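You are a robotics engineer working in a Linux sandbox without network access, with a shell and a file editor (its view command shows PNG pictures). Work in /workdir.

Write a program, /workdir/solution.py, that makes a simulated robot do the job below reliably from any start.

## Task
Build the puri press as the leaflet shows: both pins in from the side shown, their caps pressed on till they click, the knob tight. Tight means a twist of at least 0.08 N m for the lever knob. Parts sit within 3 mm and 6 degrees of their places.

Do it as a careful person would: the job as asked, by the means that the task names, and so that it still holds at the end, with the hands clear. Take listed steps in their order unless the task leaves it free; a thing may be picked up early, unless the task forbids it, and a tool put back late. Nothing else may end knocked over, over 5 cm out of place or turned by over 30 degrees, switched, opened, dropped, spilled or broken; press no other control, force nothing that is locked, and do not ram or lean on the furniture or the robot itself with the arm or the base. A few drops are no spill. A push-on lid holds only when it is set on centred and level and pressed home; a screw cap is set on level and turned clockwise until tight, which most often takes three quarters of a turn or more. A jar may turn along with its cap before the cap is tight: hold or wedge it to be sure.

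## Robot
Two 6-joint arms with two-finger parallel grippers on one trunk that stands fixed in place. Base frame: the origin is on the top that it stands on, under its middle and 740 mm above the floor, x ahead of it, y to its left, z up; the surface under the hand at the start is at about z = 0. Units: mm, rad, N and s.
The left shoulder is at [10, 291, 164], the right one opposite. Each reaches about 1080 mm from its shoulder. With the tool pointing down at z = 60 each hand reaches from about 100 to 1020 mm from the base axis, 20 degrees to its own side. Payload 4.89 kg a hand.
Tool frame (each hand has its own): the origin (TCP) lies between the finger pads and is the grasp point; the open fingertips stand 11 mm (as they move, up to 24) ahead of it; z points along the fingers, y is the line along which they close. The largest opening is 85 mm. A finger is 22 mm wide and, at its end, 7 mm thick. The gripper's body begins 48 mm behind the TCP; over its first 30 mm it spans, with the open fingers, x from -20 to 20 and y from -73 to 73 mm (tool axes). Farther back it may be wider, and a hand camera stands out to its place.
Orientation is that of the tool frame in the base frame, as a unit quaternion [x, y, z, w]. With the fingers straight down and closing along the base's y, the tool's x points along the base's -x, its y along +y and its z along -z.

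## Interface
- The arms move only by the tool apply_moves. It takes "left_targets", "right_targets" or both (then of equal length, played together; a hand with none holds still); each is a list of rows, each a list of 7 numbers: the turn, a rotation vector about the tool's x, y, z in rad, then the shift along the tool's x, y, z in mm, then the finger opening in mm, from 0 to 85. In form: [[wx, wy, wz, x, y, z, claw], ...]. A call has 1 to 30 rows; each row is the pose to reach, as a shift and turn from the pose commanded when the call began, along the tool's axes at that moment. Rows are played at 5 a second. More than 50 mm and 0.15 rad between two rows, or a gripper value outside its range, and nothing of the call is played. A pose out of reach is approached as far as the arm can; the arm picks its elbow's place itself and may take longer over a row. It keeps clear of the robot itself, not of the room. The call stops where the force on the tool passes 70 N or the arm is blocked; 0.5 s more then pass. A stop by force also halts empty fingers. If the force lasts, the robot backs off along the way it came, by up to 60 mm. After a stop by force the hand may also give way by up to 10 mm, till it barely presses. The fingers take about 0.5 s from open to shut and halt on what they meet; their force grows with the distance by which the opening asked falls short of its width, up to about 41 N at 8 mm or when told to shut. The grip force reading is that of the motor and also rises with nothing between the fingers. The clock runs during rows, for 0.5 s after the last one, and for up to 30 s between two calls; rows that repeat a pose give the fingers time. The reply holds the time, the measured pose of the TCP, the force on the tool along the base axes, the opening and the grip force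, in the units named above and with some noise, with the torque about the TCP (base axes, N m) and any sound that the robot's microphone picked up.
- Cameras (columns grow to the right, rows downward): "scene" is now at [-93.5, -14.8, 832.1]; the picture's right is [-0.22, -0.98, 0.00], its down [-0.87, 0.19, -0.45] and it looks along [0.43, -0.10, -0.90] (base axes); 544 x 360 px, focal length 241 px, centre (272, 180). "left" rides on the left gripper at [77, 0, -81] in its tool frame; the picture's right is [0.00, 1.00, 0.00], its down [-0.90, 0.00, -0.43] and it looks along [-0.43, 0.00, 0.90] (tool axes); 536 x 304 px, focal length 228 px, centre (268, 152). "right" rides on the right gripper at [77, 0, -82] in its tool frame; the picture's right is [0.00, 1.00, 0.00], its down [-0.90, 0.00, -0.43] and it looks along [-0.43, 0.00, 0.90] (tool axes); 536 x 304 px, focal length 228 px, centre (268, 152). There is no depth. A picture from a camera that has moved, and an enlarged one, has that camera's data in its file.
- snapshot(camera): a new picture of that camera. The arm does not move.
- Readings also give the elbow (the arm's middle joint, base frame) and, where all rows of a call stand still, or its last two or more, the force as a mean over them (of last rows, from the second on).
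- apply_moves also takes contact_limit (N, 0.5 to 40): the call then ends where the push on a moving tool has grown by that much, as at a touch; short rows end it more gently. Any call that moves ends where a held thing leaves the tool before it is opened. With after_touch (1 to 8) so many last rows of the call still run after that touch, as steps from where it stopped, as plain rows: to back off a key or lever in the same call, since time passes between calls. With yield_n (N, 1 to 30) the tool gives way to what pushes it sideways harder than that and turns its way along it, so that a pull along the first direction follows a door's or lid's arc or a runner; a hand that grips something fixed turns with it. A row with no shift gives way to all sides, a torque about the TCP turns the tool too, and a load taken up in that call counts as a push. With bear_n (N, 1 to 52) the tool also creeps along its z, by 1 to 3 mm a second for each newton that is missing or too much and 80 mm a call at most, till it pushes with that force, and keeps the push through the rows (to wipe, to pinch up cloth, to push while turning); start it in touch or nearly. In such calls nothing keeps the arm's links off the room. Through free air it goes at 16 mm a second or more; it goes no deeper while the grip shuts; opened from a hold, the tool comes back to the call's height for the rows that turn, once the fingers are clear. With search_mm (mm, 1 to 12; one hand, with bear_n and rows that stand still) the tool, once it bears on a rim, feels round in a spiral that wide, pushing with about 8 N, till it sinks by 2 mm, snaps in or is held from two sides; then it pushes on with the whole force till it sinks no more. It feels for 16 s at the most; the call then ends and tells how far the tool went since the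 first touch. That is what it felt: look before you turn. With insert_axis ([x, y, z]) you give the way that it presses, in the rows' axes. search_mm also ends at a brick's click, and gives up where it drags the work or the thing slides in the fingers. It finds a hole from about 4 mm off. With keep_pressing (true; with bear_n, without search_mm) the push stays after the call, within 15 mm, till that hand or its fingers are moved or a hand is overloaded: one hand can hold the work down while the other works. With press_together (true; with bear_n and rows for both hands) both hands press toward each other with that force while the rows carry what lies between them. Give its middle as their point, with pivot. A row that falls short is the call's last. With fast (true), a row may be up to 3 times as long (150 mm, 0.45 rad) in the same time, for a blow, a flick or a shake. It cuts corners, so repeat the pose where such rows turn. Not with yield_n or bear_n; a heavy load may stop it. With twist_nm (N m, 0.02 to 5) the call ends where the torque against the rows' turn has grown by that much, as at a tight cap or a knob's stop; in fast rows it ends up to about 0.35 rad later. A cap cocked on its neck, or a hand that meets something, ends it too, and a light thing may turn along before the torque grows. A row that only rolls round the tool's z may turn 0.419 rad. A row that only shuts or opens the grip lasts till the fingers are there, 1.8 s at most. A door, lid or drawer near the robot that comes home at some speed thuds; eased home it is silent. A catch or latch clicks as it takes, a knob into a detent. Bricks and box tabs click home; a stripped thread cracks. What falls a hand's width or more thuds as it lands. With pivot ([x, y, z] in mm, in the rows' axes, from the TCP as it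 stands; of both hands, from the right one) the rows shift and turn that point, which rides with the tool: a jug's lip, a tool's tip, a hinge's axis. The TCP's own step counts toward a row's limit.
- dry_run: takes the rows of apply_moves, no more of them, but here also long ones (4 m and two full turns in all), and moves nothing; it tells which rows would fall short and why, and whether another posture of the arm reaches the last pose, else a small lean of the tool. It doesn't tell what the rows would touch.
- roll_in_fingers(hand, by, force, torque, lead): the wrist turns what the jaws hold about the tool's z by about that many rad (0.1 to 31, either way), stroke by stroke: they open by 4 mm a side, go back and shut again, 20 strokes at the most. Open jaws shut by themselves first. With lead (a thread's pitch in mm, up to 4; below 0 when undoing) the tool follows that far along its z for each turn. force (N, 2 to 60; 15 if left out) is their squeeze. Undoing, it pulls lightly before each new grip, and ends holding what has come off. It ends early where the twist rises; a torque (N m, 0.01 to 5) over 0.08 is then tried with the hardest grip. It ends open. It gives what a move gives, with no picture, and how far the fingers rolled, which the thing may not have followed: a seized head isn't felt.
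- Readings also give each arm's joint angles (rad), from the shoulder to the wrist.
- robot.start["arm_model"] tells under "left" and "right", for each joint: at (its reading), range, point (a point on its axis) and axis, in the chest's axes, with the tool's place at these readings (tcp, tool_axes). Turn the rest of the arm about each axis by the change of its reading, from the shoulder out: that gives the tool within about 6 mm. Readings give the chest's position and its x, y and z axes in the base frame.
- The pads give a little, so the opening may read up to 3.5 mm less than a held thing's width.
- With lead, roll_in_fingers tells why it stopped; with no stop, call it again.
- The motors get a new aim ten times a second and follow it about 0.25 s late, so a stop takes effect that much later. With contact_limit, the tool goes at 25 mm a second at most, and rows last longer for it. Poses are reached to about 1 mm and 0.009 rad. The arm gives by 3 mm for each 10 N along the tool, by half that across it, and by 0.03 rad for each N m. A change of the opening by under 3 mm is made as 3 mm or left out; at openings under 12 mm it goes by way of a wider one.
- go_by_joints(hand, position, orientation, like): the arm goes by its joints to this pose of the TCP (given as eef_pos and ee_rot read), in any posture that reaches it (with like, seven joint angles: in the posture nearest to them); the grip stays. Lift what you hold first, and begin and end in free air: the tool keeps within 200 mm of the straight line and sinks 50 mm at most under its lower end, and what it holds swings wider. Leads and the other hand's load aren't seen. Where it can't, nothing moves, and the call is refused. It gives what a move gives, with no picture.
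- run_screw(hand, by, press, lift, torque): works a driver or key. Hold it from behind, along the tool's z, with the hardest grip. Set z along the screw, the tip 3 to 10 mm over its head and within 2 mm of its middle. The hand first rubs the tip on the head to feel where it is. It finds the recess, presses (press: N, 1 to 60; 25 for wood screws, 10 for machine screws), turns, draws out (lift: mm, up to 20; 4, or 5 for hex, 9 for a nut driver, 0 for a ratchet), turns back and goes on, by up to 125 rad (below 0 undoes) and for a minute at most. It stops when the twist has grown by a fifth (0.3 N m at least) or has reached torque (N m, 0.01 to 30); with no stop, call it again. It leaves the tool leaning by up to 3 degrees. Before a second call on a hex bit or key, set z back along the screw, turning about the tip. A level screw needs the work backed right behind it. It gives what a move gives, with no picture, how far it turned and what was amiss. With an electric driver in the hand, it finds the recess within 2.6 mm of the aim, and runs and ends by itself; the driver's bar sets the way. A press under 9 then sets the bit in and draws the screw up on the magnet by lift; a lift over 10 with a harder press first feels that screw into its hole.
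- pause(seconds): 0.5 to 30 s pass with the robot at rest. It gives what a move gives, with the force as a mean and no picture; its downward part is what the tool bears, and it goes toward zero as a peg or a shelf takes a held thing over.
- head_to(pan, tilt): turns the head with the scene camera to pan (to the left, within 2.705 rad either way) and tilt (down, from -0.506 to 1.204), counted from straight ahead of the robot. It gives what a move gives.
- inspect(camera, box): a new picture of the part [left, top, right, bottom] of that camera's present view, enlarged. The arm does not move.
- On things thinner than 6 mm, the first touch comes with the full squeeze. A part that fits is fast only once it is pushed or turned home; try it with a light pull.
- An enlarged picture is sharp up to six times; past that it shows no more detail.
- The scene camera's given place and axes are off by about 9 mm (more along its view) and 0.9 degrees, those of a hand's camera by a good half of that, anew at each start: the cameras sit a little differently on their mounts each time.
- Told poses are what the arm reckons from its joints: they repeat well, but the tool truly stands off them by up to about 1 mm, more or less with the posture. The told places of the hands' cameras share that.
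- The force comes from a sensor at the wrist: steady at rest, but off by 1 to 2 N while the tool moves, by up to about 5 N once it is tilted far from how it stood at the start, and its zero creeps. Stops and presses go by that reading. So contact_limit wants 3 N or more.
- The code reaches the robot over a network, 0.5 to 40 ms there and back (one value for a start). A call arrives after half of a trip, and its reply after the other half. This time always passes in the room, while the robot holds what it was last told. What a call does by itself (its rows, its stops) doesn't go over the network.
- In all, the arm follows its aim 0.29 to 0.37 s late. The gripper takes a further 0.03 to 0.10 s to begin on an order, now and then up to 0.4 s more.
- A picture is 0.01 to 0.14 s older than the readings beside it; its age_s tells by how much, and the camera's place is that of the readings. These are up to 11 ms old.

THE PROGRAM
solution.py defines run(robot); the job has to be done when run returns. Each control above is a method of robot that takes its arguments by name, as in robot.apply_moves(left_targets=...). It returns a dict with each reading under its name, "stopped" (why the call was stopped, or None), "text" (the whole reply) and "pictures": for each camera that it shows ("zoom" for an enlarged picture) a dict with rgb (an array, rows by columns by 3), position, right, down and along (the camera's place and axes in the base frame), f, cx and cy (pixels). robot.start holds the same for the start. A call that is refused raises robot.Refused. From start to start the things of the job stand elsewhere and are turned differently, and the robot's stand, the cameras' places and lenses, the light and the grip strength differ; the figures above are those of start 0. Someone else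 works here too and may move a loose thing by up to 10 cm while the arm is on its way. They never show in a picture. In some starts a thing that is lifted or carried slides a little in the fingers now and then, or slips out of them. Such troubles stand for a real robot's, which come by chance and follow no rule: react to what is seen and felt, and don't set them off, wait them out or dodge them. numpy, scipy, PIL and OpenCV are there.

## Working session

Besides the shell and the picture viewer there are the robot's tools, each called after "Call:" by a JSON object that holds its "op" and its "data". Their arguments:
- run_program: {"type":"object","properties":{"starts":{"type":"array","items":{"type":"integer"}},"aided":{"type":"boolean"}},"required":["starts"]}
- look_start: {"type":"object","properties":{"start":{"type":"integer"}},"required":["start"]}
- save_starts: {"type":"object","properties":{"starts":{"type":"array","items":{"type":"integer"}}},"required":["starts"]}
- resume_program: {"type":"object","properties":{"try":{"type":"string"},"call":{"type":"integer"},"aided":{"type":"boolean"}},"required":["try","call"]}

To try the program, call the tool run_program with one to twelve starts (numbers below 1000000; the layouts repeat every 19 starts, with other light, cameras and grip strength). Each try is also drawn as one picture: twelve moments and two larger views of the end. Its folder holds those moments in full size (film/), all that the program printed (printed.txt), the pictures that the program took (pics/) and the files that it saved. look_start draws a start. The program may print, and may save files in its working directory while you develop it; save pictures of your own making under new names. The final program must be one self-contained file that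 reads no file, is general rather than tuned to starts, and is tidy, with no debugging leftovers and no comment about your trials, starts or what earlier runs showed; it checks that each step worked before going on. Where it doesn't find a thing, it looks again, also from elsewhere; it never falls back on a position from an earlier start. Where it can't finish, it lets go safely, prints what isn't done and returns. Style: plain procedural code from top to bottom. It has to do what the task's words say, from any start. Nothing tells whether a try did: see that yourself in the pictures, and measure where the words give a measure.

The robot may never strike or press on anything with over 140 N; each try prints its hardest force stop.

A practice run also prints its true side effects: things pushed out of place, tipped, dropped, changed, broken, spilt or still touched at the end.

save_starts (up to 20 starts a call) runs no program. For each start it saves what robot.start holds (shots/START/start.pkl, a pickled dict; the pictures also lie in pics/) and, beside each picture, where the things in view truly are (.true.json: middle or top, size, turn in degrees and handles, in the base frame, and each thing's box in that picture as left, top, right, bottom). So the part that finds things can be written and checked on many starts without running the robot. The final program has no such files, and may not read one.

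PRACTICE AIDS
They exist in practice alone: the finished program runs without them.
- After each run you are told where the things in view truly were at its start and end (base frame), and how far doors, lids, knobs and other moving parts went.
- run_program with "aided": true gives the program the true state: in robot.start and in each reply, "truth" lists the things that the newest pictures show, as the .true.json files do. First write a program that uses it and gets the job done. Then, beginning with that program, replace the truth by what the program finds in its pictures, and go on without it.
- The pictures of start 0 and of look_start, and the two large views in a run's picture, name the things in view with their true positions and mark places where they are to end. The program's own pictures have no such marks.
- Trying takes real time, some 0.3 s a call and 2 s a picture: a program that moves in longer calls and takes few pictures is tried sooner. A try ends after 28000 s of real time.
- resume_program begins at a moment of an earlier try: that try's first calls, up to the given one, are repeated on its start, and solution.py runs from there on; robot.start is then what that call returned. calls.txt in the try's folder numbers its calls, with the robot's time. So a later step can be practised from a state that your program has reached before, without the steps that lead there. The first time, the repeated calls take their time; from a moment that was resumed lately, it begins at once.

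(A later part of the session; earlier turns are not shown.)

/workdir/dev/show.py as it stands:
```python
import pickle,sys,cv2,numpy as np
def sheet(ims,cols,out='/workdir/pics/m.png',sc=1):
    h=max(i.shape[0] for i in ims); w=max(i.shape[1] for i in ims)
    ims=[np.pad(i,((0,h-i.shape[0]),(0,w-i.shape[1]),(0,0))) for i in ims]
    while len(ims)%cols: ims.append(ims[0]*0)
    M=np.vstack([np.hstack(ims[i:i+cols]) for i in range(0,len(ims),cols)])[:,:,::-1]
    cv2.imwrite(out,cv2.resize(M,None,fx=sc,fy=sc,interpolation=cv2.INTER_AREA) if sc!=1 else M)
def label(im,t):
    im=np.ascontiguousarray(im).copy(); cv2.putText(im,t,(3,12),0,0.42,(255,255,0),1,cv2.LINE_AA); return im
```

```bash
cd /workdir && cat src/e_job.py
```

```text
# ---------------------------------------------------------------- picking up and putting down

# name: what it goes onto, its pose there, and how far before that it is lined up
STEPS = {
    "plate": ("base", frame([0, 0, 20]), 26),
    "far pin": ("base", frame([93.2, LUG, 31], turn(-np.pi / 2 * EX)), 59),
    "far cap": ("base", frame([93.2, -LUG, 30], turn(np.pi / 2 * EX)), 16),
    "lever": ("base", frame([-93.2, 0, 54.2]), 26),
    "near pin": ("base", frame([-93.2, LUG, 54.2], turn(-np.pi / 2 * EX)), 59),
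    "near cap": ("base", frame([-93.2, -LUG, 53.2], turn(np.pi / 2 * EX)), 16),
    "knob": ("lever", frame([205.4, 0, 8]), 17),
}
# Ways to hold a part: the point between the pads, the roll about the part's x that puts the
# pads on it, its width there, and how far the fingertips reach past the point.
HOLDS = {
    "plate": [((15, 0, 17), 0, 18, 8)],
    "lever": [((x, 0, 0), roll * np.pi / 2, 16, 5) for roll in (0, 1, -1, 2) for x in (80, 105, 130, 160)],
    "pin": [((0, 0, 13), 0, 16, 6), ((0, 0, -14.5), 0, 8, 3.5)],
    "cap": [((0, 0, 13), 0, 18, 6), ((0, 0, 8), np.pi / 2, 16, 4), ((0, 0, 11), 0, 18, 3), ((0, 0, 5), 0, 18, 3)],
    "knob": [((0, 0, 19), 0, 31, 6.5)],
}
# The end of a part that the hand's own camera is best on.
CAMERA_SIDE = {"plate": EX, "lever": -EX, "pin": EZ, "cap": EZ, "knob": 0 * EZ}
PIN_SHORT = 5       # a pin is let go this far out; it is pushed home together with its cap


def goal(name):
    """The pose that the part is to have."""
    return where[STEPS[name][0]] @ STEPS[name][1]


def miss(name):
    """How far the part is from its place: across its way in, along it, and in angle."""
    T = inv(goal(name)) @ where[name]
    if kind(name) in ROUND:
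        return norm(T[:2, 3]), T[2, 3], norm(swing(EZ, T[:3, 2]))
    return norm(T[:2, 3]), T[2, 3], norm(rotvec(T[:3, :3]))


def started(name):
    """Whether a pin is in its hole, a cap on its pin, or the knob on its stud."""
    across, along, angle = miss(name)
    return kind(name) in ROUND and across < 3.5 and angle < 0.25 and -4 < along < STEPS[name][2] - 5.5


def grips(name):
    """The grips on a part. Each has the part's pose in the tool frame, the roll by which it is off
    upright, whether it suits the building, and a cost that ranks it."""
    what = kind(name)
    for rank, (point, roll, width, depth) in enumerate(HOLDS[what]):
        if what not in ROUND:
            turns = [(pitch, flip) for pitch in (14, 15, 16, 17, 18) for flip in (0, np.pi)]
        else:
            turns = [(pitch, 0) for pitch in ([0] if roll else range(-15, 17))]
        for pitch, flip in turns:
            R = turn(pitch * np.pi / 16 * EY) @ turn(flip * EZ) @ turn(roll * EX)
            suits = {"knob": pitch == 16, "cap": pitch in (8, 9), "pin": 6 <= abs(pitch) <= 9}.get(what, True)
            yield dict(pose=frame((fingertip(width) - depth) * EZ, R) @ frame(-np.array(point)),
                       point=point, width=width, roll=abs(roll), suits=suits and not (rank if what in ROUND else roll),
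                       cost=0.1 * rank + 0.15 * (R[0] @ CAMERA_SIDE[what] < -0.1))


def stances(name, pose, grip):
    """The tool poses that hold the part at this pose with this grip, the most upright first."""
    spins, back = [0.0], inv(grip["pose"])
    if kind(name) in ROUND:
        spins = np.arctan2(-pose[2, 1], -pose[2, 0]) - np.arctan2(back[1, 2], back[0, 2]) + np.arange(20) * np.pi / 10
    poses = [pose @ frame(R=turn(spin * EZ)) @ back for spin in spins]
    return sorted((T for T in poses if T[2, 2] < -0.45 and abs(T[2, 1]) < 0.8), key=lambda T: T[2, 2])


def strain(hand, T):
    """How awkward a tool pose is: 0 for straight down with the wrist in the middle of its range."""
    return 1 + T[2, 2] + 0.5 * abs(T[2, 1]) + 0.1 * abs(T[0, 2]) + 0.02 * abs(wrist_turn(hand, T))


def above(T):
    """Where the tool comes from to take or leave a thing at this pose."""
    return moved(T, 10 * EZ - 40 * T[:3, 2])


def has_room(name, grip, T, floor):
    """Whether the hand has the room to come, hold the part with the tool at this pose, and go."""
    return all(lowest(shape, T) > floor + 0.5
               and room(shape, T, [name]) > 0.8 and room(shape, (T + above(T)) / 2, [name]) > 0.8
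               for shape in (gripper(grip["width"]), gripper(grip["width"] + 12)))


def workable(hand, name, grip, T, floor, also=()):
    """Whether hand and arm can hold the part with the tool at this pose, and go to the other poses."""
    poses = [above(T), moved(T, 5 * T[:3, 2]), moved(T, 10 * EZ), *also]
    return has_room(name, grip, T, floor) and attainable(hand, poses)


def in_hand(name):
    """The grip on a held part as it was last seen."""
    return dict(held[name]["grip"], pose=held[name]["pose"])


def snagged(T):
    """How like a failed grip the one at this tool pose is."""
    near = [np.exp(-(norm(at(T, 20 * EZ) - at(snag, 20 * EZ)) / 16) ** 2) for snag in snags]
    return np.dot(near, [0.3 + 0.3 * (T[:3, 1] @ snag[:3, 1]) ** 2 for snag in snags])


def pick_options(hand, name):
    """Grips with their tool poses, the easiest first and those near a failed one last."""
    options = [(grip, T) for grip in grips(name) for T in stances(name, where[name], grip)]
    return sorted(options, key=lambda option: option[0]["cost"] + strain(hand, option[1]) + snagged(option[1]))


def floor_under(name):
    return min(lowest(SHAPES[kind(name)], where[name]), BOARD)


def build_stance(hand, name, grip):
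    """The tool pose in which the hand puts the part on with this grip, or None."""
    place = goal(name) @ frame(PIN_SHORT * EZ * (kind(name) == "pin"))
    for T in sorted(stances(name, place, grip), key=lambda T: strain(hand, T))[:8]:
        if workable(hand, name, grip, T, BOARD, [moved(T, STEPS[name][2] * place[:3, 2])]):
            return T
    return None


def free_spot(hand, name):
    """A bare spot where the plate lay; for the hand from the other side, one that is easy to reach."""
    spots = link["free spot"] + lattice((45, 45, 0), 22.5)
    liked = link["free spot"] + np.array([25, 25 * SIDE[hand], 0]) * (nearer_hand(link["free spot"]) != hand)
    crowd = [gap(SHAPES[kind(n)], at(inv(T), spots)) for n, T in where.items() if n != name]
    return spots[np.argmax(np.minimum(np.min(crowd, 0), 70) - 0.1 * norm(spots - liked, axis=1))]


def rest_options(hand, name, grip, rests):
    """Tool poses that lay the part on a free spot in one of these ways, the best first."""
    free, options = free_spot(hand, name), []
    handy = unit(free - middle("base")) if name == "knob" else goal(name)[:3, 2]
    for rank, (lie, _) in enumerate(rests):
        for yaw in np.arange(4) * np.pi / 2:
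            R = turn(yaw * EZ) @ turn(lie)
            pose = frame(free - R @ MIDDLE[kind(name)], R)
            pose[2, 3] += BOARD - lowest(SHAPES[kind(name)], pose)
            as_now = norm(middle(name) - free) < 30 and R[:, 2] @ where[name][:3, 2] > 0.9 and name not in held
            if room(SHAPES[kind(name)], pose, [name]) > 3:
                cost = rank + as_now - 0.2 * R[:, 2] @ handy
                options += [(cost + strain(hand, T), T) for T in stances(name, pose, grip)]
    return [T for _, T in sorted(options, key=lambda option: option[0])[:10]]


def rest_stance(hand, name, grip, rests, floor=BOARD - 3):
    return next((T for T in rest_options(hand, name, grip, rests) if workable(hand, name, grip, T, floor)), None)


def plan_pick(name):
    """The hand, grip and tool pose to pick the part up with, and where to lay it down again
    if it can't be built in with any grip that it offers now."""
    nearer, floor, rests = nearer_hand(middle(name)), floor_under(name), RESTS[kind(name)]
    builder = {"pin": "left", "cap": "right"}.get(kind(name), nearer)
    go_home(OTHER[builder])
    for grip, T in pick_options(builder, name):
        if (grip["suits"] or name == "lever") and workable(builder, name, grip, T, floor):
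            if grip["roll"] or started(name) or build_stance(builder, name, grip) is not None:
                return builder, grip, T, None
    now = np.argmin([norm(turn(lie)[2] - where[name][2, :3]) if kind(name) not in ROUND
                     else abs(turn(lie)[2, 2] - where[name][2, 2]) for lie, _ in rests])
    for choice in (rests[:1], rests[1:2] if name == "knob" and now == 3 else rests[now:now + 1]):
        for hand in (nearer, OTHER[nearer]):
            go_home(OTHER[hand])
            for grip, T in pick_options(hand, name):
                if has_room(name, grip, T, floor) and rest_options(hand, name, grip, choice):
                    rest = rest_stance(hand, name, grip, choice) if workable(hand, name, grip, T, floor) else None
                    if rest is not None:
                        return hand, grip, T, rest
    raise Setback(f"no hand can get at the {name}")


def pick_up(hand, name, grip, T, views):
    """Takes a last look from close above, grips the part and lifts it, or takes it from the other hand."""
    planned, in_place = where[name], started(name)
    set_fingers(hand, grip["width"] + 14)
    travel(hand, above(T))
    view = look(hand, middle(name), SPREAD[kind(name)] + 12)
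    if not identify(views + [view], name, middle(name), 10) or match([view], name, where[name])[1] < 0.5 * SEEN:
        raise Setback(f"the {name} isn't where it was")
    new = with_spin(name, where[name], grip["pose"], T)
    if norm((new - T)[:3, :3]) > 0.4 or norm(middle(name) - middle(name, planned)) > 8:
        raise Setback(f"the {name} lies otherwise than it seemed")
    T = new
    move(hand, above(T), moved(T, -28 * T[:3, 2]))
    short = feel(hand, T, 6, 3)
    if not short:
        settle(hand, T)
    if norm((tool(hand) - T)[:3, 3]) > 2.5:
        snags.append(T)
        shift(hand, above(T)[:3, 3] - T[:3, 3])
        raise Setback(f"the fingers didn't get down to the {name}")
    if short:
        shift(hand, -T[:3, 2])
    set_fingers(hand, 0)
    if not -4.5 < opening(hand) - grip["width"] < 2.5:
        snags.append(T)
        let_go(hand, grip["width"])
        raise Setback(f"the fingers didn't close on the {name}")
    giver, pose = held.get(name), grip["pose"].copy()
    pose[:3, 3] += (inv(tool(hand)) @ T)[:3, 3] * [1, 0, 1]
    held[name] = dict(hand=hand, grip=grip, pose=pose)
    where[name] = tool(hand) @ pose
    if giver:
        let_go(giver["hand"], giver["grip"]["width"])
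    elif not in_place:
        move(hand, moved(tool(hand), 10 * EZ), above(tool(hand)), stride=12)


def with_spin(name, pose, in_hand, like):
    """The tool pose that has the part at this pose; for a round part, the one most like the given one."""
    if kind(name) in ROUND:
        R = pose[:3, :3].T @ like[:3, :3] @ in_hand[:3, :3]
        pose = pose @ frame(R=turn(np.arctan2(R[1, 0] - R[0, 1], R[0, 0] + R[1, 1]) * EZ))
    return pose @ inv(in_hand)


def let_go(hand, width):
    """Opens the fingers from this width and draws them back."""
    for name in loads(hand):
        del held[name]
    set_fingers(hand, width + 12)
    move(hand, above(tool(hand)), stride=15)


def lower(hand, T, beyond):
    """Lowers the load till it touches. Tells how far above T that was."""
    feel(hand, moved(T, -beyond * EZ), 3.5, 1.5)
    return (tool(hand) - T)[2, 3]


def put_down(name, T):
    hand, width = held[name]["hand"], held[name]["grip"]["width"]
    travel(hand, above(T))
    move(hand, moved(T, 10 * EZ), stride=15)
    lower(hand, T, 15)
    let_go(hand, width)


def lay_aside(name):
    """Lays a held part down on the board."""
    hand = held[name]["hand"]
    go_home(OTHER[hand])
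    rest = rest_stance(hand, name, in_hand(name), RESTS[kind(name)], BOARD - 8)
    if rest is None:
        raise Setback(f"there is nowhere to lay the {name}")
    put_down(name, rest)


def hand_over(name):
    """Passes a part that lay on its side or back to the other hand, a quarter turn more upright."""
    giver, roll = held[name]["hand"], held[name]["grip"]["roll"]
    taker, place = OTHER[giver], np.array([max(middle("base")[0], 290), 0, 130])
    go_home(taker)
    for yaw in (0, np.pi):
        R = turn(-SIDE[giver] * np.pi / 4 * EX) @ turn(yaw * EZ) @ DOWN
        offer = frame(place - R @ middle(name, held[name]["pose"]), R)
        for grip in sorted(grips(name), key=lambda grip: grip["cost"]):
            for T in stances(name, offer @ held[name]["pose"], grip):
                if (grip["roll"] < roll and apart(gripper(30), offer, gripper(30), T) > 12
                        and has_room(name, grip, T, BOARD) and attainable(giver, [offer])):
                    travel(giver, offer)
                    if attainable(taker, [above(T), T]):
                        return pick_up(taker, name, grip, T, [look(giver, middle(name), SPREAD[name])])
    raise Setback(f"the {name} can't be passed from hand to hand")


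def fetch(name):
    """Gets the part into a hand with a grip that suits the building."""
    for _ in range(4):
        views = locate(name)
        hand, grip, T, rest = plan_pick(name)
        pick_up(hand, name, grip, T, views)
        if rest is None:
            while held[name]["grip"]["roll"]:
                hand_over(name)
            return
        put_down(name, rest)
    raise Setback(f"the {name} won't lie right")


# ---------------------------------------------------------------- building

def joint(name):
    """The point at which the part meets the base."""
    return at(goal(name), [93.2, 0, 11] if name == "plate" else [0, 0, 0])


def track(views, name, axes, play, reach):
    """The pose of a thing that has most likely not moved, and its match."""
    results = [home_in(views, name, where[name], axes, play, 0)]
    if results[0][1] < SURE + 0.1:
        evidence, share, pose = home_in(views, name, where[name], axes, 3 * np.array(play), reach)
        results.append((evidence - 3 - 0.2 * abs(evidence), share, pose))
    return best(results)[2], best(results)[1]


def measure(name, point, radius):
    """Fits the part and what it goes onto to a picture from each hand."""
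    views, under = [look(hand, point, radius) for hand in SIDE], STEPS[name][0]
    guesses = {under: (np.eye(3), [1.5, 1.5, 0.8, 0.2, 0.2, 1]), name: (np.eye(3), [2, 2, 2, 3, 3, 3])}
    if name in held:
        guesses[name] = (tool(held[name]["hand"])[:3, :3], [3, 0.6, 3, 0.5, 8, 0.5])
    for thing, (axes, play) in guesses.items():
        pose, share = track(views, thing, axes, play, 8)
        if share < 0.7 * SEEN:
            raise Setback(f"the {thing} isn't to be seen where it should be")
        guesses[thing] = (pose, axes, play)
    poses = fit(views, guesses, [1, 0.7, 0.5])
    place_base(poses.get("base", where["base"]))
    where.update(poses)
    if name in held:
        held[name]["pose"] = inv(tool(held[name]["hand"])) @ where[name]


def aim(name, before=0.0):
    """The tool pose that has the held part so far before its place, as the things stand now."""
    return with_spin(name, goal(name) @ frame(before * EZ), held[name]["pose"], tool(held[name]["hand"]))


def watch(hand, name, attempt):
    """Brings the free hand to where its camera sees the part go on."""
    outward = np.sign((joint(name) - middle("base"))[0])
    bearing = -SIDE[hand] * (np.pi / 2 + outward * (0.35, -0.35, 0.7, 0)[attempt % 4])
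    lookout(hand, joint(name), bearing, 0.85, 290, name, STEPS[name][0])


def line_up(name, attempt):
    """Brings the held part in front of its place and corrects till both cameras see it in line."""
    hand, lead, small = held[name]["hand"], STEPS[name][2], kind(name) in ROUND
    go_home(OTHER[hand])
    T = build_stance(hand, name, in_hand(name))
    if T is None:
        raise Setback(f"the {name} can't be brought to its place")
    travel(hand, moved(T, 50 * EZ))
    watch(OTHER[hand], name, attempt)
    measure(name, joint(name) + 25 * EZ, 65 if small else 100)
    for _ in range(5):
        T = aim(name, lead)
        shallow = fingertip(opening(hand)) - at(held[name]["pose"], held[name]["grip"]["point"])[2] < 2.5
        if (shallow and small) or norm((T - tool(hand))[:3, :3]) > 0.45 or not has_room(name, in_hand(name), T, BOARD):
            lay_aside(name)
            raise Setback(f"the {name} has shifted too far in the fingers")
        tip = at(inv(goal(name)), joint(name)) - lead * EZ
        off = at(inv(goal(name)) @ where[name], tip) - tip
        if norm(off[:2]) < 1.2 and abs(off[2] - lead) < 6:
            return settle(hand, T)
        over = moved(T, max((tool(hand) - T)[2, 3], 0) * EZ)
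        move(hand, *([over, T] if norm(over - T) > 10 else [T]), stride=5, contact_limit=8)
        measure(name, joint(name) + min(lead / 2, 15) * goal(name)[:3, 2], 45 if small else 60)
    raise Setback(f"the {name} won't line up")


def withdraw(name):
    """Draws a part that has caught back to where it was lined up."""
    hand = held[name]["hand"]
    shift(hand, (STEPS[name][2] - miss(name)[1]) * goal(name)[:3, 2], 8)
    raise Setback(f"the {name} caught on its way in")


def lay_on(name):
    """Lowers plate or lever between its lugs and lets go."""
    hand = held[name]["hand"]
    if lower(hand, aim(name), 3) > 2.5:
        withdraw(name)
    let_go(hand, held[name]["grip"]["width"])


def push_pin(name):
    """Pushes the pin in by stages, and looks after each whether the base has given way."""
    hand = held[name]["hand"]
    for before, T in [(d, aim(name, d)) for d in (40, PIN_SHORT) if miss(name)[1] > d]:
        short = feel(hand, T, 5)
        measure(name, joint(name), 60)
        if max(short, miss(name)[1] - before) > 3:
            withdraw(name)
    let_go(hand, held[name]["grip"]["width"])


def brace(hand, point):
    """Brings the shut fingertips against the point on the hinge's line, from the hand's own side."""
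    axes, side = where["base"][:3, :3], SIDE[hand]
    set_fingers(hand, 0)
    for lean in (0, 0.3, -0.3, 0.55):
        for tilt in (0.4, 0.55, 0.3, 0.15):
            for facing in (1, -1):
                R = axes @ turn(lean * EY) @ turn(-side * tilt * EX) @ turn(-facing * side * np.pi / 2 * EZ) @ DOWN
                T = frame(point - R @ [-11 * facing, 0, fingertip(0) - 2], R)
                before, beyond = (moved(T, side * d * axes[:, 1]) for d in (8, -PIN_SHORT - 5))
                high = moved(before, 40 * EZ)
                if (clearance(hand, before) > 2 and apart(gripper(0), beyond, *hand_shape(OTHER[hand])) > 14
                        and reaches(hand, [high, before, beyond]) and route(hand, high)):
                    travel(hand, high)
                    move(hand, before, stride=15)
                    return feel(hand, beyond, 3.5, 1.2)
    raise Setback(f"the {hand} hand can't get behind the hinge")


def squeeze(name):
    """Closes both hands in along the hinge till the cap clicks, and eases off again."""
    axis, link["heard"], done = where["base"][:3, 1], "", 0.0
    before = force("left")
    while "snap" not in link["heard"] and done < 12 and (force("left") - before) @ axis < 30:
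        play({hand: [moved(tool(hand), -1.2 * side * axis)] * 2 for hand, side in SIDE.items()})
        done += 1.2
    if "snap" in link["heard"]:
        fast.append(name)
    push = np.clip((force("left") - before) @ axis, 0, 40)
    play({hand: [moved(tool(hand), 0.15 * push * side * axis)] * 2 for hand, side in SIDE.items()})


def press_cap(name):
    """The left fingertips back the pin's head while the right hand presses the cap on."""
    axis, width = where["base"][:3, 1], held[name]["grip"]["width"]
    try:
        brace("left", at(where[name.replace("cap", "pin")], 16 * EZ))
        if feel("right", aim(name), 4, 1.2) > 8.5:
            withdraw(name)
        squeeze(name)
        let_go("right", width)
        if name not in fast:
            brace("right", at(goal(name), 20 * EZ))
            squeeze(name)
            shift("right", 40 * EZ - 6 * axis)
    finally:
        if norm(tool("left")[:3, 3] - joint(name)) < 130:
            move("left", moved(tool("left"), 6 * axis), moved(tool("left"), 8 * axis + 45 * EZ), stride=15)
    if name not in fast:
        raise Setback(f"the {name} didn't click")


def screw_knob(name):
    """Sets the knob on its stud and turns it down till it takes nearly twice the twist asked for."""
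    hand, grip = held[name]["hand"], held[name]["grip"]
    if lower(hand, aim(name), 0) > 10.3:
        withdraw(name)
    del held[name]
    set_fingers(hand, 42)
    settle(hand, with_spin(name, goal(name) @ frame(7 * EZ), grip["pose"], tool(hand)))
    for _ in range(6):
        stopped = take_note(link["robot"].roll_in_fingers(hand=hand, by=15, force=15, torque=0.15, lead=1.25))
        claw[hand] = round(opening(hand))
        if stopped:
            break
    where[name] = goal(name)
    if "torque asked for" in (stopped or ""):
        fast.append(name)
    let_go(hand, 34)
    if name not in fast:
        raise Setback("the knob didn't come tight")


def check(name, attempt):
    """Looks from both hands whether the part sits on its place."""
    for hand in SIDE:
        if norm(tool(hand)[:3, 3] - joint(name)) > 330 or (attempt and name in fast):
            watch(hand, name, attempt)
    measure(name, joint(name), 90 if kind(name) not in ROUND else 50)
    limits = (3, PIN_SHORT + 5, 0.17) if kind(name) == "pin" else (2.5, 2.8, 0.1)
    if (np.abs(miss(name)) > limits).any():
        raise Setback(f"the {name} doesn't sit right")


def build(name, attempt):
    """Puts one part on. On a further attempt it first looks round, and now and then grips anew."""
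    if attempt:
        take_stock(0.5 * (attempt % 3))
    if name in held and (attempt % 2 == 0 or build_stance(held[name]["hand"], name, in_hand(name)) is None):
        lay_aside(name)
    if name not in fast:
        if name not in held:
            fetch(name)
        hand = held[name]["hand"]
        if not started(name):
            line_up(name, attempt)
        {"pin": push_pin, "cap": press_cap, "knob": screw_knob}.get(kind(name), lay_on)(name)
        watch(OTHER[hand], name, attempt)
    check(name, attempt)
    built.append(name)


def true_up(attempt):
    """Looks over the whole press. Plate and lever have play in their hinges; one that sits off
    its place is taken by its bar and set right."""
    centre = middle("base") + 20 * EZ
    go_home(*SIDE)
    for hand, side in SIDE.items():
        lookout(hand, centre, -side * (np.pi / 2 + 0.2 * attempt), 0.6, 300, "plate", "lever")
    for name, tips in (("plate", (15, 0, 12)), ("lever", (108, 0, -4))):
        measure(name, centre, 120)
        if norm((middle(name) - middle(name, goal(name)))[:2]) > 2:
            hand = list(SIDE)[attempt % 2]
            T = where[name] @ frame(tips + fingertip(17) * EZ, DOWN)
            go_home(OTHER[hand])
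            set_fingers(hand, 32)
            travel(hand, moved(T, 60 * EZ))
            if not feel(hand, T, 6, 4):
                settle(hand, T)
                set_fingers(hand, 0)
                change = goal(name) @ inv(where[name])
                level = frame(change[:3, 3] * [1, 1, 0], turn(rotvec(change[:3, :3]) * EZ))
                feel(hand, level @ tool(hand), 6, 1)
                where[name] = goal(name)
            let_go(hand, 20)
            raise Setback(f"the {name} sat askew")


def prepare(attempt):
    """Finds everything. The place of the plate, which is the first to go, serves to lay parts on."""
    calibrate(attempt)
    take_stock(0.5 * attempt)
    if "plate" not in where:
        raise Setback("the plate isn't to be seen")
    link["free spot"] = middle("plate") * [1, 1, 0] + BOARD * EZ


def persist(step, attempts):
    """Tries a step till it works. Tells whether it did."""
    for attempt in range(attempts):
        try:
            step(attempt)
            return True
        except (Setback, link["robot"].Refused) as setback:
            print(f"Setback: {setback}.")
    return False


def clear_hands(attempt):
    """Lays down what is still held, at worst right where it is, and takes the hands away."""
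    for name in list(held):
        hand, width = held[name]["hand"], held[name]["grip"]["width"]
        if attempt == 0:
            lay_aside(name)
        else:
            lower(hand, tool(hand), tool(hand)[2, 3])
            let_go(hand, width)
    for hand in SIDE:
        if attempt:
            shift(hand, 40 * EZ)
        go_home(hand)


def run(robot):
    """Finds everything, builds the parts on in the leaflet's order, and looks the press over."""
    link.update(robot=robot, reading=robot.start, heard="")
    for camera, picture in robot.start["pictures"].items():
        place = inv(tool(camera)) @ told(picture) if camera in SIDE else told(picture)
        lens[camera] = dict(place=place, f=picture["f"], centre=np.array([picture["cx"], picture["cy"]]))
        mount[camera] = np.zeros(6)
    claw.update(left=85, right=85)
    for hand, side in SIDE.items():
        high = frame([*tool(hand)[:2, 3], max(tool(hand)[2, 3], 370)], tool(hand)[:3, :3])
        play({hand: steps(hand, [high, frame([480, 560 * side, 370], DOWN)])})
    done = persist(prepare, 4) and all(persist(partial(build, name), 9) for name in STEPS) and persist(true_up, 4)
    persist(clear_hands, 3)
    missing = [name for name in STEPS if name not in built] or ["setting plate and lever straight"]
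    print("The press is built." if done else f"Not done: {', '.join(missing)}.")
```

```bash
cd /workdir && cat src/z_dev.py dev/v33.py dev/t33.py dev/t34.py dev/t35.py dev/sub.py dev/lg.sh dev/resume.py dev/b1.py; ls; ls runs 2>/dev/null | tail -20
```

```text
# ================================================================ development wrappers
import time as _time, pickle as _pickle
np.set_printoptions(precision=2, suppress=True, linewidth=200)
_D = dict(n=0, t0=_time.time(), truth={}, depth=0, dry=0, keep=[])
def _log(*a):
    with open('log.txt', 'a') as f:
        print(f"{link.get('reading',{}).get('clock',0):6.1f} {_time.time()-_D['t0']:5.0f}", '  '*_D['depth'], *a, file=f)
def _ps(n, T):
    return 'None' if T is None else f"{middle(n,T).round(1)} z{T[:3,2].round(2)} yaw{np.degrees(np.arctan2(T[1,0],T[0,0])):.1f}"
def _draw(views, poses, txt):
    ims = []
    for view in views[-3:]:
        im = np.ascontiguousarray(view['raw']).copy()
        for n, T in poses.items():
            if T is None: continue
            P, uv, ac, rim = traced(view, n, T); fr = unhidden(view, n, at(T, P))
            for p, k in zip(uv[fr], rim[fr]): cv2.circle(im, (int(p[0]*16-8), int(p[1]*16-8)), 9, (0,255,0) if k else (255,0,255), -1, cv2.LINE_AA, 4)
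        cv2.putText(im, f"{_D['n']} {view['camera']} {txt}", (3, 12), 0, 0.42, (255,255,0), 1, cv2.LINE_AA)
        ims.append(cv2.resize(im, (536, 304)))
    cv2.imwrite(f"d{_D['n']:03d}.jpg", np.hstack(ims)[:, :, ::-1], [1, 88]); _D['n'] += 1
    return f"d{_D['n']-1:03d}"
def _wrap(name, before=None, after=None):
    f = globals()[name]
    def g(*a, **k):
        if before: _log(name, before(*a, **k)); _D['depth'] += 1
        try: r = f(*a, **k)
        except Setback as e:
            _log('!!', name, e); raise
        finally:
            if before: _D['depth'] -= 1
        if after:
            t = after(r, *a, **k)
            if t is not None: _log('<' + name, t)
        return r
    globals()[name] = g
def _mv(r, camera, picture, hands):
    r['hs'] = [(round(opening(h)), tool(h)) for h in SIDE]; r['raw'] = picture['rgb']; _D['keep'].append(r); del _D['keep'][:-8]
    for v in _D['keep'][:-3]: v['maps'].clear()
def _note(r, reply):
    odd = [f"{k}: {str(v)[:150]}" for k, v in reply.items() if 'reach' in k or k == 'heard']
    if r or odd: return f"{str(r)[:110]} {odd} FL{force('left')} FR{force('right')}"
def _meas(r, name, point, radius):
    V = _D['keep'][-2:]; ns = [STEPS[name][0], name]
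    T = inv(goal(name)) @ where[name]
    s = f"{name} rel {T[:3,3]} rot {rotvec(T[:3,:3]) if kind(name) not in ROUND else T[:3,2]} base {where['base'][:3,3]} {np.degrees(rotvec(where['base'][:3,:3])[2]):.2f} sh {np.array([[match([v],n,where[n])[1] for v in V] for n in ns]).ravel()} off {np.abs([v['off'][:3] for v in V]).max():.2f}"
    if name in ('plate', 'lever'): s += f" mid {at(inv(goal(name)), middle(name))[1]:.1f}"
    if name in held:
        D = held[name]['pose'] @ inv(held[name]['grip']['pose']); s += f" inhand {(held[name]['pose']-held[name]['grip']['pose'])[:3,3]} {rotvec(D[:3,:3])[1]:.3f}"
    return s + ' ' + _draw(V, {n: where[n] for n in ns}, 'measure ' + name)
def _ident(r, views, name, point, reach):
    return f"{name} {r} {_ps(name, where.get(name))} sh {np.array([match([v],name,where[name])[1] for v in views]) if name in where else ''} " + _draw(views, {name: where.get(name)}, 'identify ' + name)
def _stock(r, veer):
    V = _D['keep'][-3:]
    return _draw(V, where, 'stock') + ''.join(f"\n        {n} {_ps(n,T)} {match(V,n,T)[1]:.2f}" for n, T in where.items())
def _dry(r, *a): _D['dry'] += 1
def _tp(T): return None if T is None else f"{T[:3,3].round()} z{T[:3,2].round(2)} x{T[:3,0].round(2)}"
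import copy as _copy
def _dumping(name, count):
    f = globals()[name]
    def g(*a, **k):
        state = _copy.deepcopy(dict(where=where, mount=mount, held=held, built=built, reading={k: v for k, v in link['reading'].items() if k[:4] in ('left', 'righ')}))
        try: return f(*a, **k)
        finally:
            V = a[0] if name == 'identify' else _D['keep'][-count:]
            state.update(call=name, args=a[1:] if name == 'identify' else a, views=[dict(camera=v['camera'], told=v['told'], f=v['f'], centre=v['centre'], png=cv2.imencode('.jpg', v['raw'], [1, 97])[1], hands=v['hs']) for v in V])
            _pickle.dump(state, open(f"s{_D['n']:03d}.pkl", 'wb'))
    globals()[name] = g
_dumping('measure', 2); _dumping('identify', 0); _dumping('take_stock', 3)
_measure = measure
def measure(name, point, radius):
    try: return _measure(name, point, radius)
    except Setback:
        _log('measure failed', _draw(_D['keep'][-2:], {n: where[n] for n in (STEPS[name][0], name)}, 'FAILED ' + name)); raise
_wrap('settle', after=lambda r, h, g: f"{h} {(tool(h)-g)[:3,3]} {norm((tool(h)-g)[:3,:3]):.3f}")
_wrap('make_view', after=_mv); _wrap('take_note', after=_note); _wrap('measure', after=_meas); _wrap('identify', after=_ident)
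_wrap('take_stock', after=_stock); _wrap('reaches', after=_dry)
_wrap('calibrate', before=lambda a: a, after=lambda r, a: f"{_ps('base', where['base'])} L{mount['left']} R{mount['right']} sh {np.array([match([v],'base',where['base'])[1] for v in _D['keep'][-7:]])}")
_wrap('build', before=lambda n, a: f'{n.upper()} {a}')
_wrap('lookout', after=lambda r, h, *a: f"{h} {_tp(tool(h))} dry {_D['dry']}")
_wrap('plan_pick', after=lambda r, n: f"{r[0]} {_tp(r[2])} rest {_tp(r[3])} dry {_D['dry']}")
_wrap('pick_up', after=lambda r, h, *a: f"opening {opening(h)} grip {link['reading'][h+'_grasp_force']}")
_wrap('feel', after=lambda r, h, *a: f"{h} short {r:.1f} F{force(h)}")
_wrap('lower', after=lambda r, h, *a: f"{h} height {r:.1f} F{force(h)}")
_wrap('brace', after=lambda r, h, *a: f"{h} {_tp(tool(h))} dry {_D['dry']}")
_wrap('squeeze', after=lambda r, n: f"{n in fast} FL{force('left')} FR{force('right')}")
_wrap('put_down', before=lambda n, T: n); _wrap('line_up', before=lambda n, a: n); _wrap('check', before=lambda n, a: n); _wrap('true_up', before=lambda a: a); _wrap('hand_over', before=lambda n: n)
_wrap('overview', before=lambda *a: a)
_run = run
def run(robot):
    try: _run(robot)
    except Exception:
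        import traceback; _log(traceback.format_exc()); raise
    _log('end')
import os
WP=float(os.environ.get('WP',1.2)); OP=float(os.environ.get('OP',0.6)); AL=int(os.environ.get('AL',0)); ZP=float(os.environ.get('ZP',0.65))
src=open('src/b_fit.py').read()
i=src.index('def fit('); j=src.index('def edge_maps')
exec(src[i:j].replace('[[0.6] * 3 + [0.1] * 3] * len(views)','[[v.get("play",0.6)] * 3 + [0.1] * 3 for v in views]'))
def align(view, names):
    shifts, results = lattice((4, 4, 0), 0.8), []
    scores = sum(sweep(view, n, [where[n][:3, :3]], middle(n) - shifts @ eye_of(view)[:3, :3].T, 1)[0] for n in names)
    for shift in (0 * EZ, shifts[np.argmax(scores)]):
        trial = dict(view, off=np.r_[shift, 0, 0, 0])
        fit([trial], {n: (where[n], np.eye(3), [0.1] * 6) for n in names}, [1.5, 1, 0.7])
        results.append((sum(match([trial], n, where[n])[1] for n in names) - 0.1 * shift.any(), 0, trial["off"]))
    view["off"] = best(results)[2]
def measure(name, point, radius):
    views, under = [look(hand, point, radius) for hand in SIDE], STEPS[name][0]
    for view in views:
        if name in loads(OTHER[view["camera"]]):
            view["play"]=WP
            if AL: align(view, (under, name))
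        else: view["play"]=OP
    guesses = {under: (np.eye(3), [1.5, 1.5, ZP, 0.2, 0.2, 1]), name: (np.eye(3), [2, 2, 2, 3, 3, 3])}
    if name in held:
        guesses[name] = (tool(held[name]["hand"])[:3, :3], [3, 0.6, 3, 0.5, 8, 0.5])
    for thing, (axes, play) in guesses.items():
        pose, share = track(views, thing, axes, play, 8)
        if share < 0.7 * SEEN:
            raise Setback(f"the {thing} isn't to be seen where it should be")
        guesses[thing] = (pose, axes, play)
    poses = fit(views, guesses, [1, 0.7, 0.5])
    place_base(poses.get("base", where["base"]))
    where.update(poses)
    if name in held:
        held[name]["pose"] = inv(tool(held[name]["hand"])) @ where[name]
exec(open('dev/rep.py').read())
from multiprocessing import Pool
cv2.setNumThreads(1)
VAR=sys.argv[1]
if VAR!='old': exec(open('dev/v33.py').read())
def one(f):
    global look
    D=pickle.load(open(f,'rb'))
    if D['call']!='measure': return None
    D,V=load(f); n=D['args'][0]
    it=iter(V); look=lambda *a: next(it)
    try: measure(*D['args'])
    except Setback as e: return dict(f=f,n=n,fail=1)
    T=inv(goal(n))@where[n]; tip=[0,0,-54] if kind(n)=='pin' else [0,0,0]
    return dict(f=f,n=n,fail=0,held=n in held,hand=held[n]['hand'] if n in held else None,rel=T[:3,3],tip=at(T,tip),base=where['base'][:3,3].copy(),
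        inh=(held[n]['pose']-held[n]['grip']['pose'])[:3,3] if n in held else None,
        sh=np.array([[match([v],m,where[m])[1] for v in V] for m in (STEPS[n][0],n)]).ravel(),off=np.array([v['off'][:3] for v in V]))
fs=sorted(f for p in sys.argv[2].split(',') for f in glob.glob(f'runs/{p}/s[0-9]*.pkl'))
with Pool(2) as P: R=[r for r in P.map(one,fs,8) if r]
pickle.dump(R,open(f'/tmp/m_{VAR}.pkl','wb'))
import pickle,sys,numpy as np
np.set_printoptions(precision=2,suppress=True,linewidth=170)
for v in sys.argv[1:]:
    R=pickle.load(open(f'/tmp/m_{v}.pkl','rb')); ok=[r for r in R if not r['fail']]
    print('==',v,len(R),'fail',[r['f'][5:] for r in R if r['fail']])
    print(' share mean',np.mean([r['sh'] for r in ok],0),'p5',np.percentile([r['sh'] for r in ok],5,axis=0),'basez sd',np.std([r['base'][2] for r in ok]).round(2),'off rms',np.sqrt(np.mean([r['off']**2 for r in ok],(0,1))))
    for k,cond in (('pin',lambda r:r['held'] and r['rel'][2]<45 and abs(r['rel'][1])<10),('pin',lambda r:not r['held']),('cap',lambda r:not r['held']),('knob',lambda r:not r['held']),('plate',lambda r:not r['held']),('lever',lambda r:not r['held'])):
        X=np.array([r['rel'] for r in ok if r['n'].endswith(k) and cond(r)]); print(f' {k:6}',len(X),'med',np.median(X,0),'mad',np.median(abs(X-np.median(X,0)),0),'p90',np.percentile(abs(X-np.median(X,0)),90,axis=0))
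    for k in ('plate','lever','pin','cap','knob'):
        d=[b['inh']-a['inh'] for a,b in zip(ok,ok[1:]) if a['held'] and b['held'] and a['n']==b['n'] and a['n'].endswith(k)]
        print(f' inhand step {k:6}',np.mean(np.abs(d),0),'p90',np.percentile(np.abs(d),90,axis=0))
import pickle,sys,numpy as np
np.set_printoptions(precision=2,suppress=True,linewidth=200)
Rs=[{r['f']:r for r in pickle.load(open(f'/tmp/m_{v}.pkl','rb'))} for v in sys.argv[2:]]
for f in Rs[0]:
    if any(p in f for p in sys.argv[1].split(',')):
        for v,R in zip(sys.argv[2:],Rs):
            r=R[f]; print(f[5:],v,r['n'],*(['FAIL'] if r['fail'] else [r['rel'],r['base'],r['sh'],r['off'].ravel(),r['inh']]))
def sub(f,a,b):
    f='/workdir/src/'+{'A':'a_geo','B':'b_fit','C':'c_move','D':'d_find','E':'e_job','Z':'z_dev'}[f]+'.py'
    s=open(f).read(); assert s.count(a)==1,(f,s.count(a),a); open(f,'w').write(s.replace(a,b))
def func(f,name,new):
    """replace a whole top-level function"""
    import re
    f='/workdir/src/'+{'A':'a_geo','B':'b_fit','C':'c_move','D':'d_find','E':'e_job','Z':'z_dev'}[f]+'.py'
    s=open(f).read(); i=s.index(f'\ndef {name}(')+1; m=re.compile(r'\n\n\n(?=\S)').search(s,i); j=m.start() if m else len(s.rstrip('\n'))
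    open(f,'w').write(s[:i]+new.strip('\n')+s[j:])
#!/bin/bash
# lg.sh run pattern-to-drop
grep -v -e '<lookout' -e 'the force on the tool' /workdir/runs/$1/log.txt | sed -e 's/  */ /g' -e 's/\[ /[/g' | cut -c1-${2:-200}
"""resume.py RUN DUMP bodyfile : dev solution that starts with the state of a dump and runs body()"""
import sys,pickle,base64,glob,subprocess,numpy as np
run,dump,body=sys.argv[1:4]
D=pickle.load(open(f'/workdir/runs/{run}/s{int(dump):03d}.pkl','rb'))
st=pickle.load(open(f"/workdir/shots/{run.split('start')[1]}/start.pkl",'rb'))
for p in st['pictures'].values(): p.pop('rgb')
st.pop('truth',None)
S=dict(where=D['where'],mount=D['mount'],held=D['held'],built=D['built'],start=st)
src=''.join(open(f).read() for f in sorted(glob.glob('/workdir/src/[a-e]_*.py')))+open('/workdir/src/z_dev.py').read()
src+=f'''
import base64
_S=_pickle.loads(base64.b64decode({base64.b64encode(pickle.dumps(S))!r}))
def run(robot):
    st=_S['start']; link.update(robot=robot, reading=st, heard="")
    for camera, picture in st["pictures"].items():
        place = inv(tool(camera)) @ told(picture) if camera in SIDE else told(picture)
        lens[camera] = dict(place=place, f=picture["f"], centre=np.array([picture["cx"], picture["cy"]]))
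    robot.start["arm_model"]=st["arm_model"]
    where.update(_S['where']); mount.update(_S['mount']); held.update(_S['held']); built[:]=_S['built']; fast[:]=[n for n in built if kind(n)=='cap']
    link['reading']=robot.pause(seconds=0.5)
    lens["scene"]["place"] = told(robot.snapshot(camera="scene")["pictures"]["scene"])
    for h in SIDE: claw[h]=0 if loads(h) else round(min(opening(h),85))
    link["free spot"]=middle("base")*[1,1,0]+[25,195,BOARD]
    try: body()
    except Exception:
        import traceback; _log(traceback.format_exc()); raise
    _log('end')
'''+open(body).read()
open('/workdir/solution.py','w').write(src)
def body():
    go_home('left')
    T=where['base']@frame([-93.2,0,50+fingertip(43)],DOWN)
    set_fingers('right',65); travel('right',moved(T,60*EZ)); feel('right',T,6,4); set_fingers('right',0)
    c=frame(middle('base')); G=frame([-10,55,0])@c@frame(R=turn(0.14*EZ))@inv(c)@tool('right')
    move('right',G,stride=4); set_fingers('right',65); move('right',moved(tool('right'),60*EZ)); go_home('right')
    for n in ('far pin','far cap'): persist(partial(build,n),4)
build.sh
dev
pics
runs
shots
solution.py
src
start0
025_start965
026_start965
027_start965
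028_start965
029_start965
030_start965
031_start958
033_start968
034_start1995
034_start1997
034_start1998
034_start2000
034_start2001
034_start2002
034_start2003
034_start2006
034_start2008
034_start2009
034_start2010
034_start2011
```

```bash
cd /workdir && dev/lg.sh 034_start1998 220 | head -80; cat runs/034_start1998/printed.txt | head -30; cat dev/rep.py
```

```text
 4.8 4 calibrate 0
 47.8 79 <calibrate [331.5 -101.3 31.9] z[0. 0. 1.] yaw0.1 L[3.98 9.97 -7.71 0.09 0.74 0.46] R[7.76 0.2 1.73 0.01 0.59 0.7 ] sh [0.65 0.74 0.67 0.65 0.69 0.71 0.69]
 47.8 79 overview (0.0,)
 69.0 548 <take_stock d000
 leaflet [507.1 -172.3 2.4] z[-0. 0.01 1. ] yaw3.4 0.56
 base [331.5 -101.3 31.9] z[0. 0. 1.] yaw0.1 0.58
 lever [289.9 -384.8 20.5] z[0. 0.01 -1. ] yaw3.9 0.53
 plate [354.6 94.3 18.8] z[0.01 -0.01 1. ] yaw0.5 0.58
 far pin [235. 145.1 27.5] z[0.01 1. 0. ] yaw89.6 0.55
 near pin [235.4 41.2 27.2] z[-0. 1. 0.01] yaw90.4 0.58
 knob [326.8 -220.7 30.4] z[-0.04 0.02 1. ] yaw21.9 0.73
 far cap [308.2 -331.8 32.4] z[1. -0.05 0.02] yaw-3.4 0.67
 near cap [248.6 -336.6 21.6] z[-1. 0.06 0. ] yaw176.9 0.47
 69.0 548 build PLATE 0
 107.2 578 <identify plate True [354.8 93.7 19.4] z[0. -0. 1.] yaw0.2 sh [0.78 0.73] d001
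 107.2 579 <plan_pick left [370. 94. 44.] z[-0. 0. -1.] x[1. 0. -0.] rest None dry 28
 114.6 593 <identify plate True [354.7 93.3 19.4] z[0. -0. 1.] yaw0.1 sh [0.66 0.72 0.07] d002
 114.6 593 !! pick_up the plate isn't where it was
 114.6 593 !! build the plate isn't where it was
 114.6 593 build PLATE 1
 114.6 593 overview (0.5,)
 141.0 642 <take_stock d003
 leaflet [507.1 -172.3 2.4] z[-0. 0.01 1. ] yaw3.4 0.58
 base [331.5 -101.3 31.9] z[0. 0. 1.] yaw0.1 0.58
 lever [290.1 -384.4 21.2] z[-0. 0.03 -1. ] yaw3.9 0.48
 plate [342.7 65.7 20. ] z[0.01 0. 1. ] yaw2.2 0.66
 far pin [235.1 145. 27.2] z[0.01 1. -0.01] yaw-90.6 0.58
 near pin [235.2 41.3 27.6] z[0. 1. 0.] yaw94.4 0.60
 knob [326.5 -220.7 31.3] z[-0.04 0.03 1. ] yaw21.9 0.72
 far cap [307.7 -332.4 32.3] z[1. -0.04 0.07] yaw-2.7 0.57
 near cap [247.7 -332.8 31.5] z[1. -0.06 0.04] yaw-1.7 0.51
 166.1 666 <identify plate True [342.6 65.3 19.4] z[0. -0.01 1. ] yaw2.1 sh [0.78 0.74] d004
 166.1 667 <plan_pick left [358. 66. 44.] z[-0. 0.01 -1. ] x[1. 0.04 -0. ] rest None dry 42
 173.5 674 <identify plate True [342.6 65.2 19.7] z[0. -0. 1.] yaw2.1 sh [0.77 0.77 0.8 ] d005
 178.5 679 <feel left short 0.0 F[-0.2 -0.2 0.3]
 180.7 681 <settle left [0.38 -0.23 0.21] 0.011
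 184.2 686 !! take_note the plate slipped out of the fingers
 184.2 686 !! pick_up the plate slipped out of the fingers
 184.2 686 !! build the plate slipped out of the fingers
 184.2 686 build PLATE 2
 184.2 686 overview (1.0,)
 204.4 752 <take_stock d006
 leaflet [507.1 -172.3 2.4] z[-0. 0.01 1. ] yaw3.4 0.51
 base [331.5 -101.3 31.9] z[0. 0. 1.] yaw0.1 0.62
 lever [289.8 -384.7 21.2] z[-0. 0.04 -1. ] yaw3.8 0.50
 far pin [235.7 145. 25.4] z[0. 1. -0.01] yaw-90.5 0.54
 near pin [235.7 41.2 25.7] z[-0. 1. -0.01] yaw-90.3 0.58
 knob [326.5 -220.8 31.5] z[-0.04 0.01 1. ] yaw21.9 0.66
 far cap [307.7 -332.6 32. ] z[0.99 -0.04 0.11] yaw-2.5 0.57
 near cap [310.7 -339.9 21. ] z[-0.99 -0.11 -0.09] yaw6.2 0.56
 plate [342. 62.5 18.9] z[0. -0. 1.] yaw2.8 0.67
 241.9 782 <identify plate True [342.4 62.8 19.4] z[0. -0. 1.] yaw2.4 sh [0.78 0.73] d007
 241.9 784 <plan_pick left [357. 63. 44.] z[-0. 0. -1.] x[1. 0.04 -0. ] rest None dry 56
 249.2 791 <identify plate True [342.2 62.7 19.7] z[0. -0. 1.] yaw2.4 sh [0.76 0.77 0.75] d008
 254.1 795 <feel left short 0.0 F[0.3 -0.2 0.4]
 256.3 797 <settle left [-0.49 -0.46 0.42] 0.006
 259.6 802 <pick_up opening 18.1 grip 25.3
 259.6 802 line_up plate
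 261.6 836 !! lookout the right camera has nowhere to look from
 261.6 836 !! line_up the right camera has nowhere to look from
 261.6 836 !! build the right camera has nowhere to look from
 261.6 836 build PLATE 3
 261.6 836 overview (0.0,)
 261.6 883 !! lookout the right camera has nowhere to look from
 261.6 883 !! overview the right camera has nowhere to look from
 261.6 883 !! take_stock the right camera has nowhere to look from
 261.6 883 !! build the right camera has nowhere to look from
 261.6 883 build PLATE 4
 261.6 883 overview (0.5,)
 261.6 928 !! lookout the right camera has nowhere to look from
 261.6 928 !! overview the right camera has nowhere to look from
 261.6 928 !! take_stock the right camera has nowhere to look from
 261.6 928 !! build the right camera has nowhere to look from
 261.6 928 build PLATE 5
 261.6 928 overview (1.0,)
 261.6 978 !! lookout the right camera has nowhere to look from
 261.6 978 !! overview the right camera has nowhere to look from
 261.6 978 !! take_stock the right camera has nowhere to look from
 261.6 978 !! build the right camera has nowhere to look from
 261.6 978 build PLATE 6
Setback: the plate isn't where it was.
Setback: the plate slipped out of the fingers.
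Setback: the right camera has nowhere to look from.
Setback: the right camera has nowhere to look from.
Setback: the right camera has nowhere to look from.
Setback: the right camera has nowhere to look from.
Setback: the right camera has nowhere to look from.
Setback: the right camera has nowhere to look from.
Setback: the right camera has nowhere to look from.
Not done: plate, far pin, far cap, lever, near pin, near cap, knob.
import sys,time,pickle,glob; sys.path.insert(0,'/workdir/dev')
from show import sheet,label
exec(''.join(open(f).read() for f in sorted(glob.glob('/workdir/src/[a-e]_*.py'))))
np.set_printoptions(precision=2,suppress=True,linewidth=160)
def load(f):
    D=pickle.load(open(f,'rb')); V=[]
    for d,k in((where,'where'),(mount,'mount'),(held,'held')): d.clear(); d.update(D[k])
    built[:]=D['built']; link['reading']=D['reading']
    for v in D['views']:
        rgb=cv2.imdecode(v['png'],1)
        w=make_view(v['camera'],dict(rgb=rgb,position=v['told'][:3,3],right=v['told'][:3,0],down=v['told'][:3,1],along=v['told'][:3,2],f=v['f'],cx=v['centre'][0],cy=v['centre'][1]),[(gripper(o),T) for o,T in v['hands']]); w['raw']=rgb; V.append(w)
    return D,V
def draw(view,poses,txt='',sc=1):
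    im=cv2.resize(view['raw'],None,fx=sc,fy=sc,interpolation=cv2.INTER_CUBIC)
    for n,T in poses.items():
        P,uv,ac,rim=traced(view,n,T); fr=unhidden(view,n,at(T,P))
        for p,k in zip(uv[fr],rim[fr]): cv2.circle(im,(int(p[0]*sc*16-8),int(p[1]*sc*16-8)),10,(0,255,0) if k else (255,0,255),-1,cv2.LINE_AA,4)
    return label(im,txt)
def ps(n,T):
    return 'None' if T is None else f"{middle(n,T).round(1)} z{T[:3,2].round(2)} yaw{np.degrees(np.arctan2(T[1,0],T[0,0])):.1f}"
```

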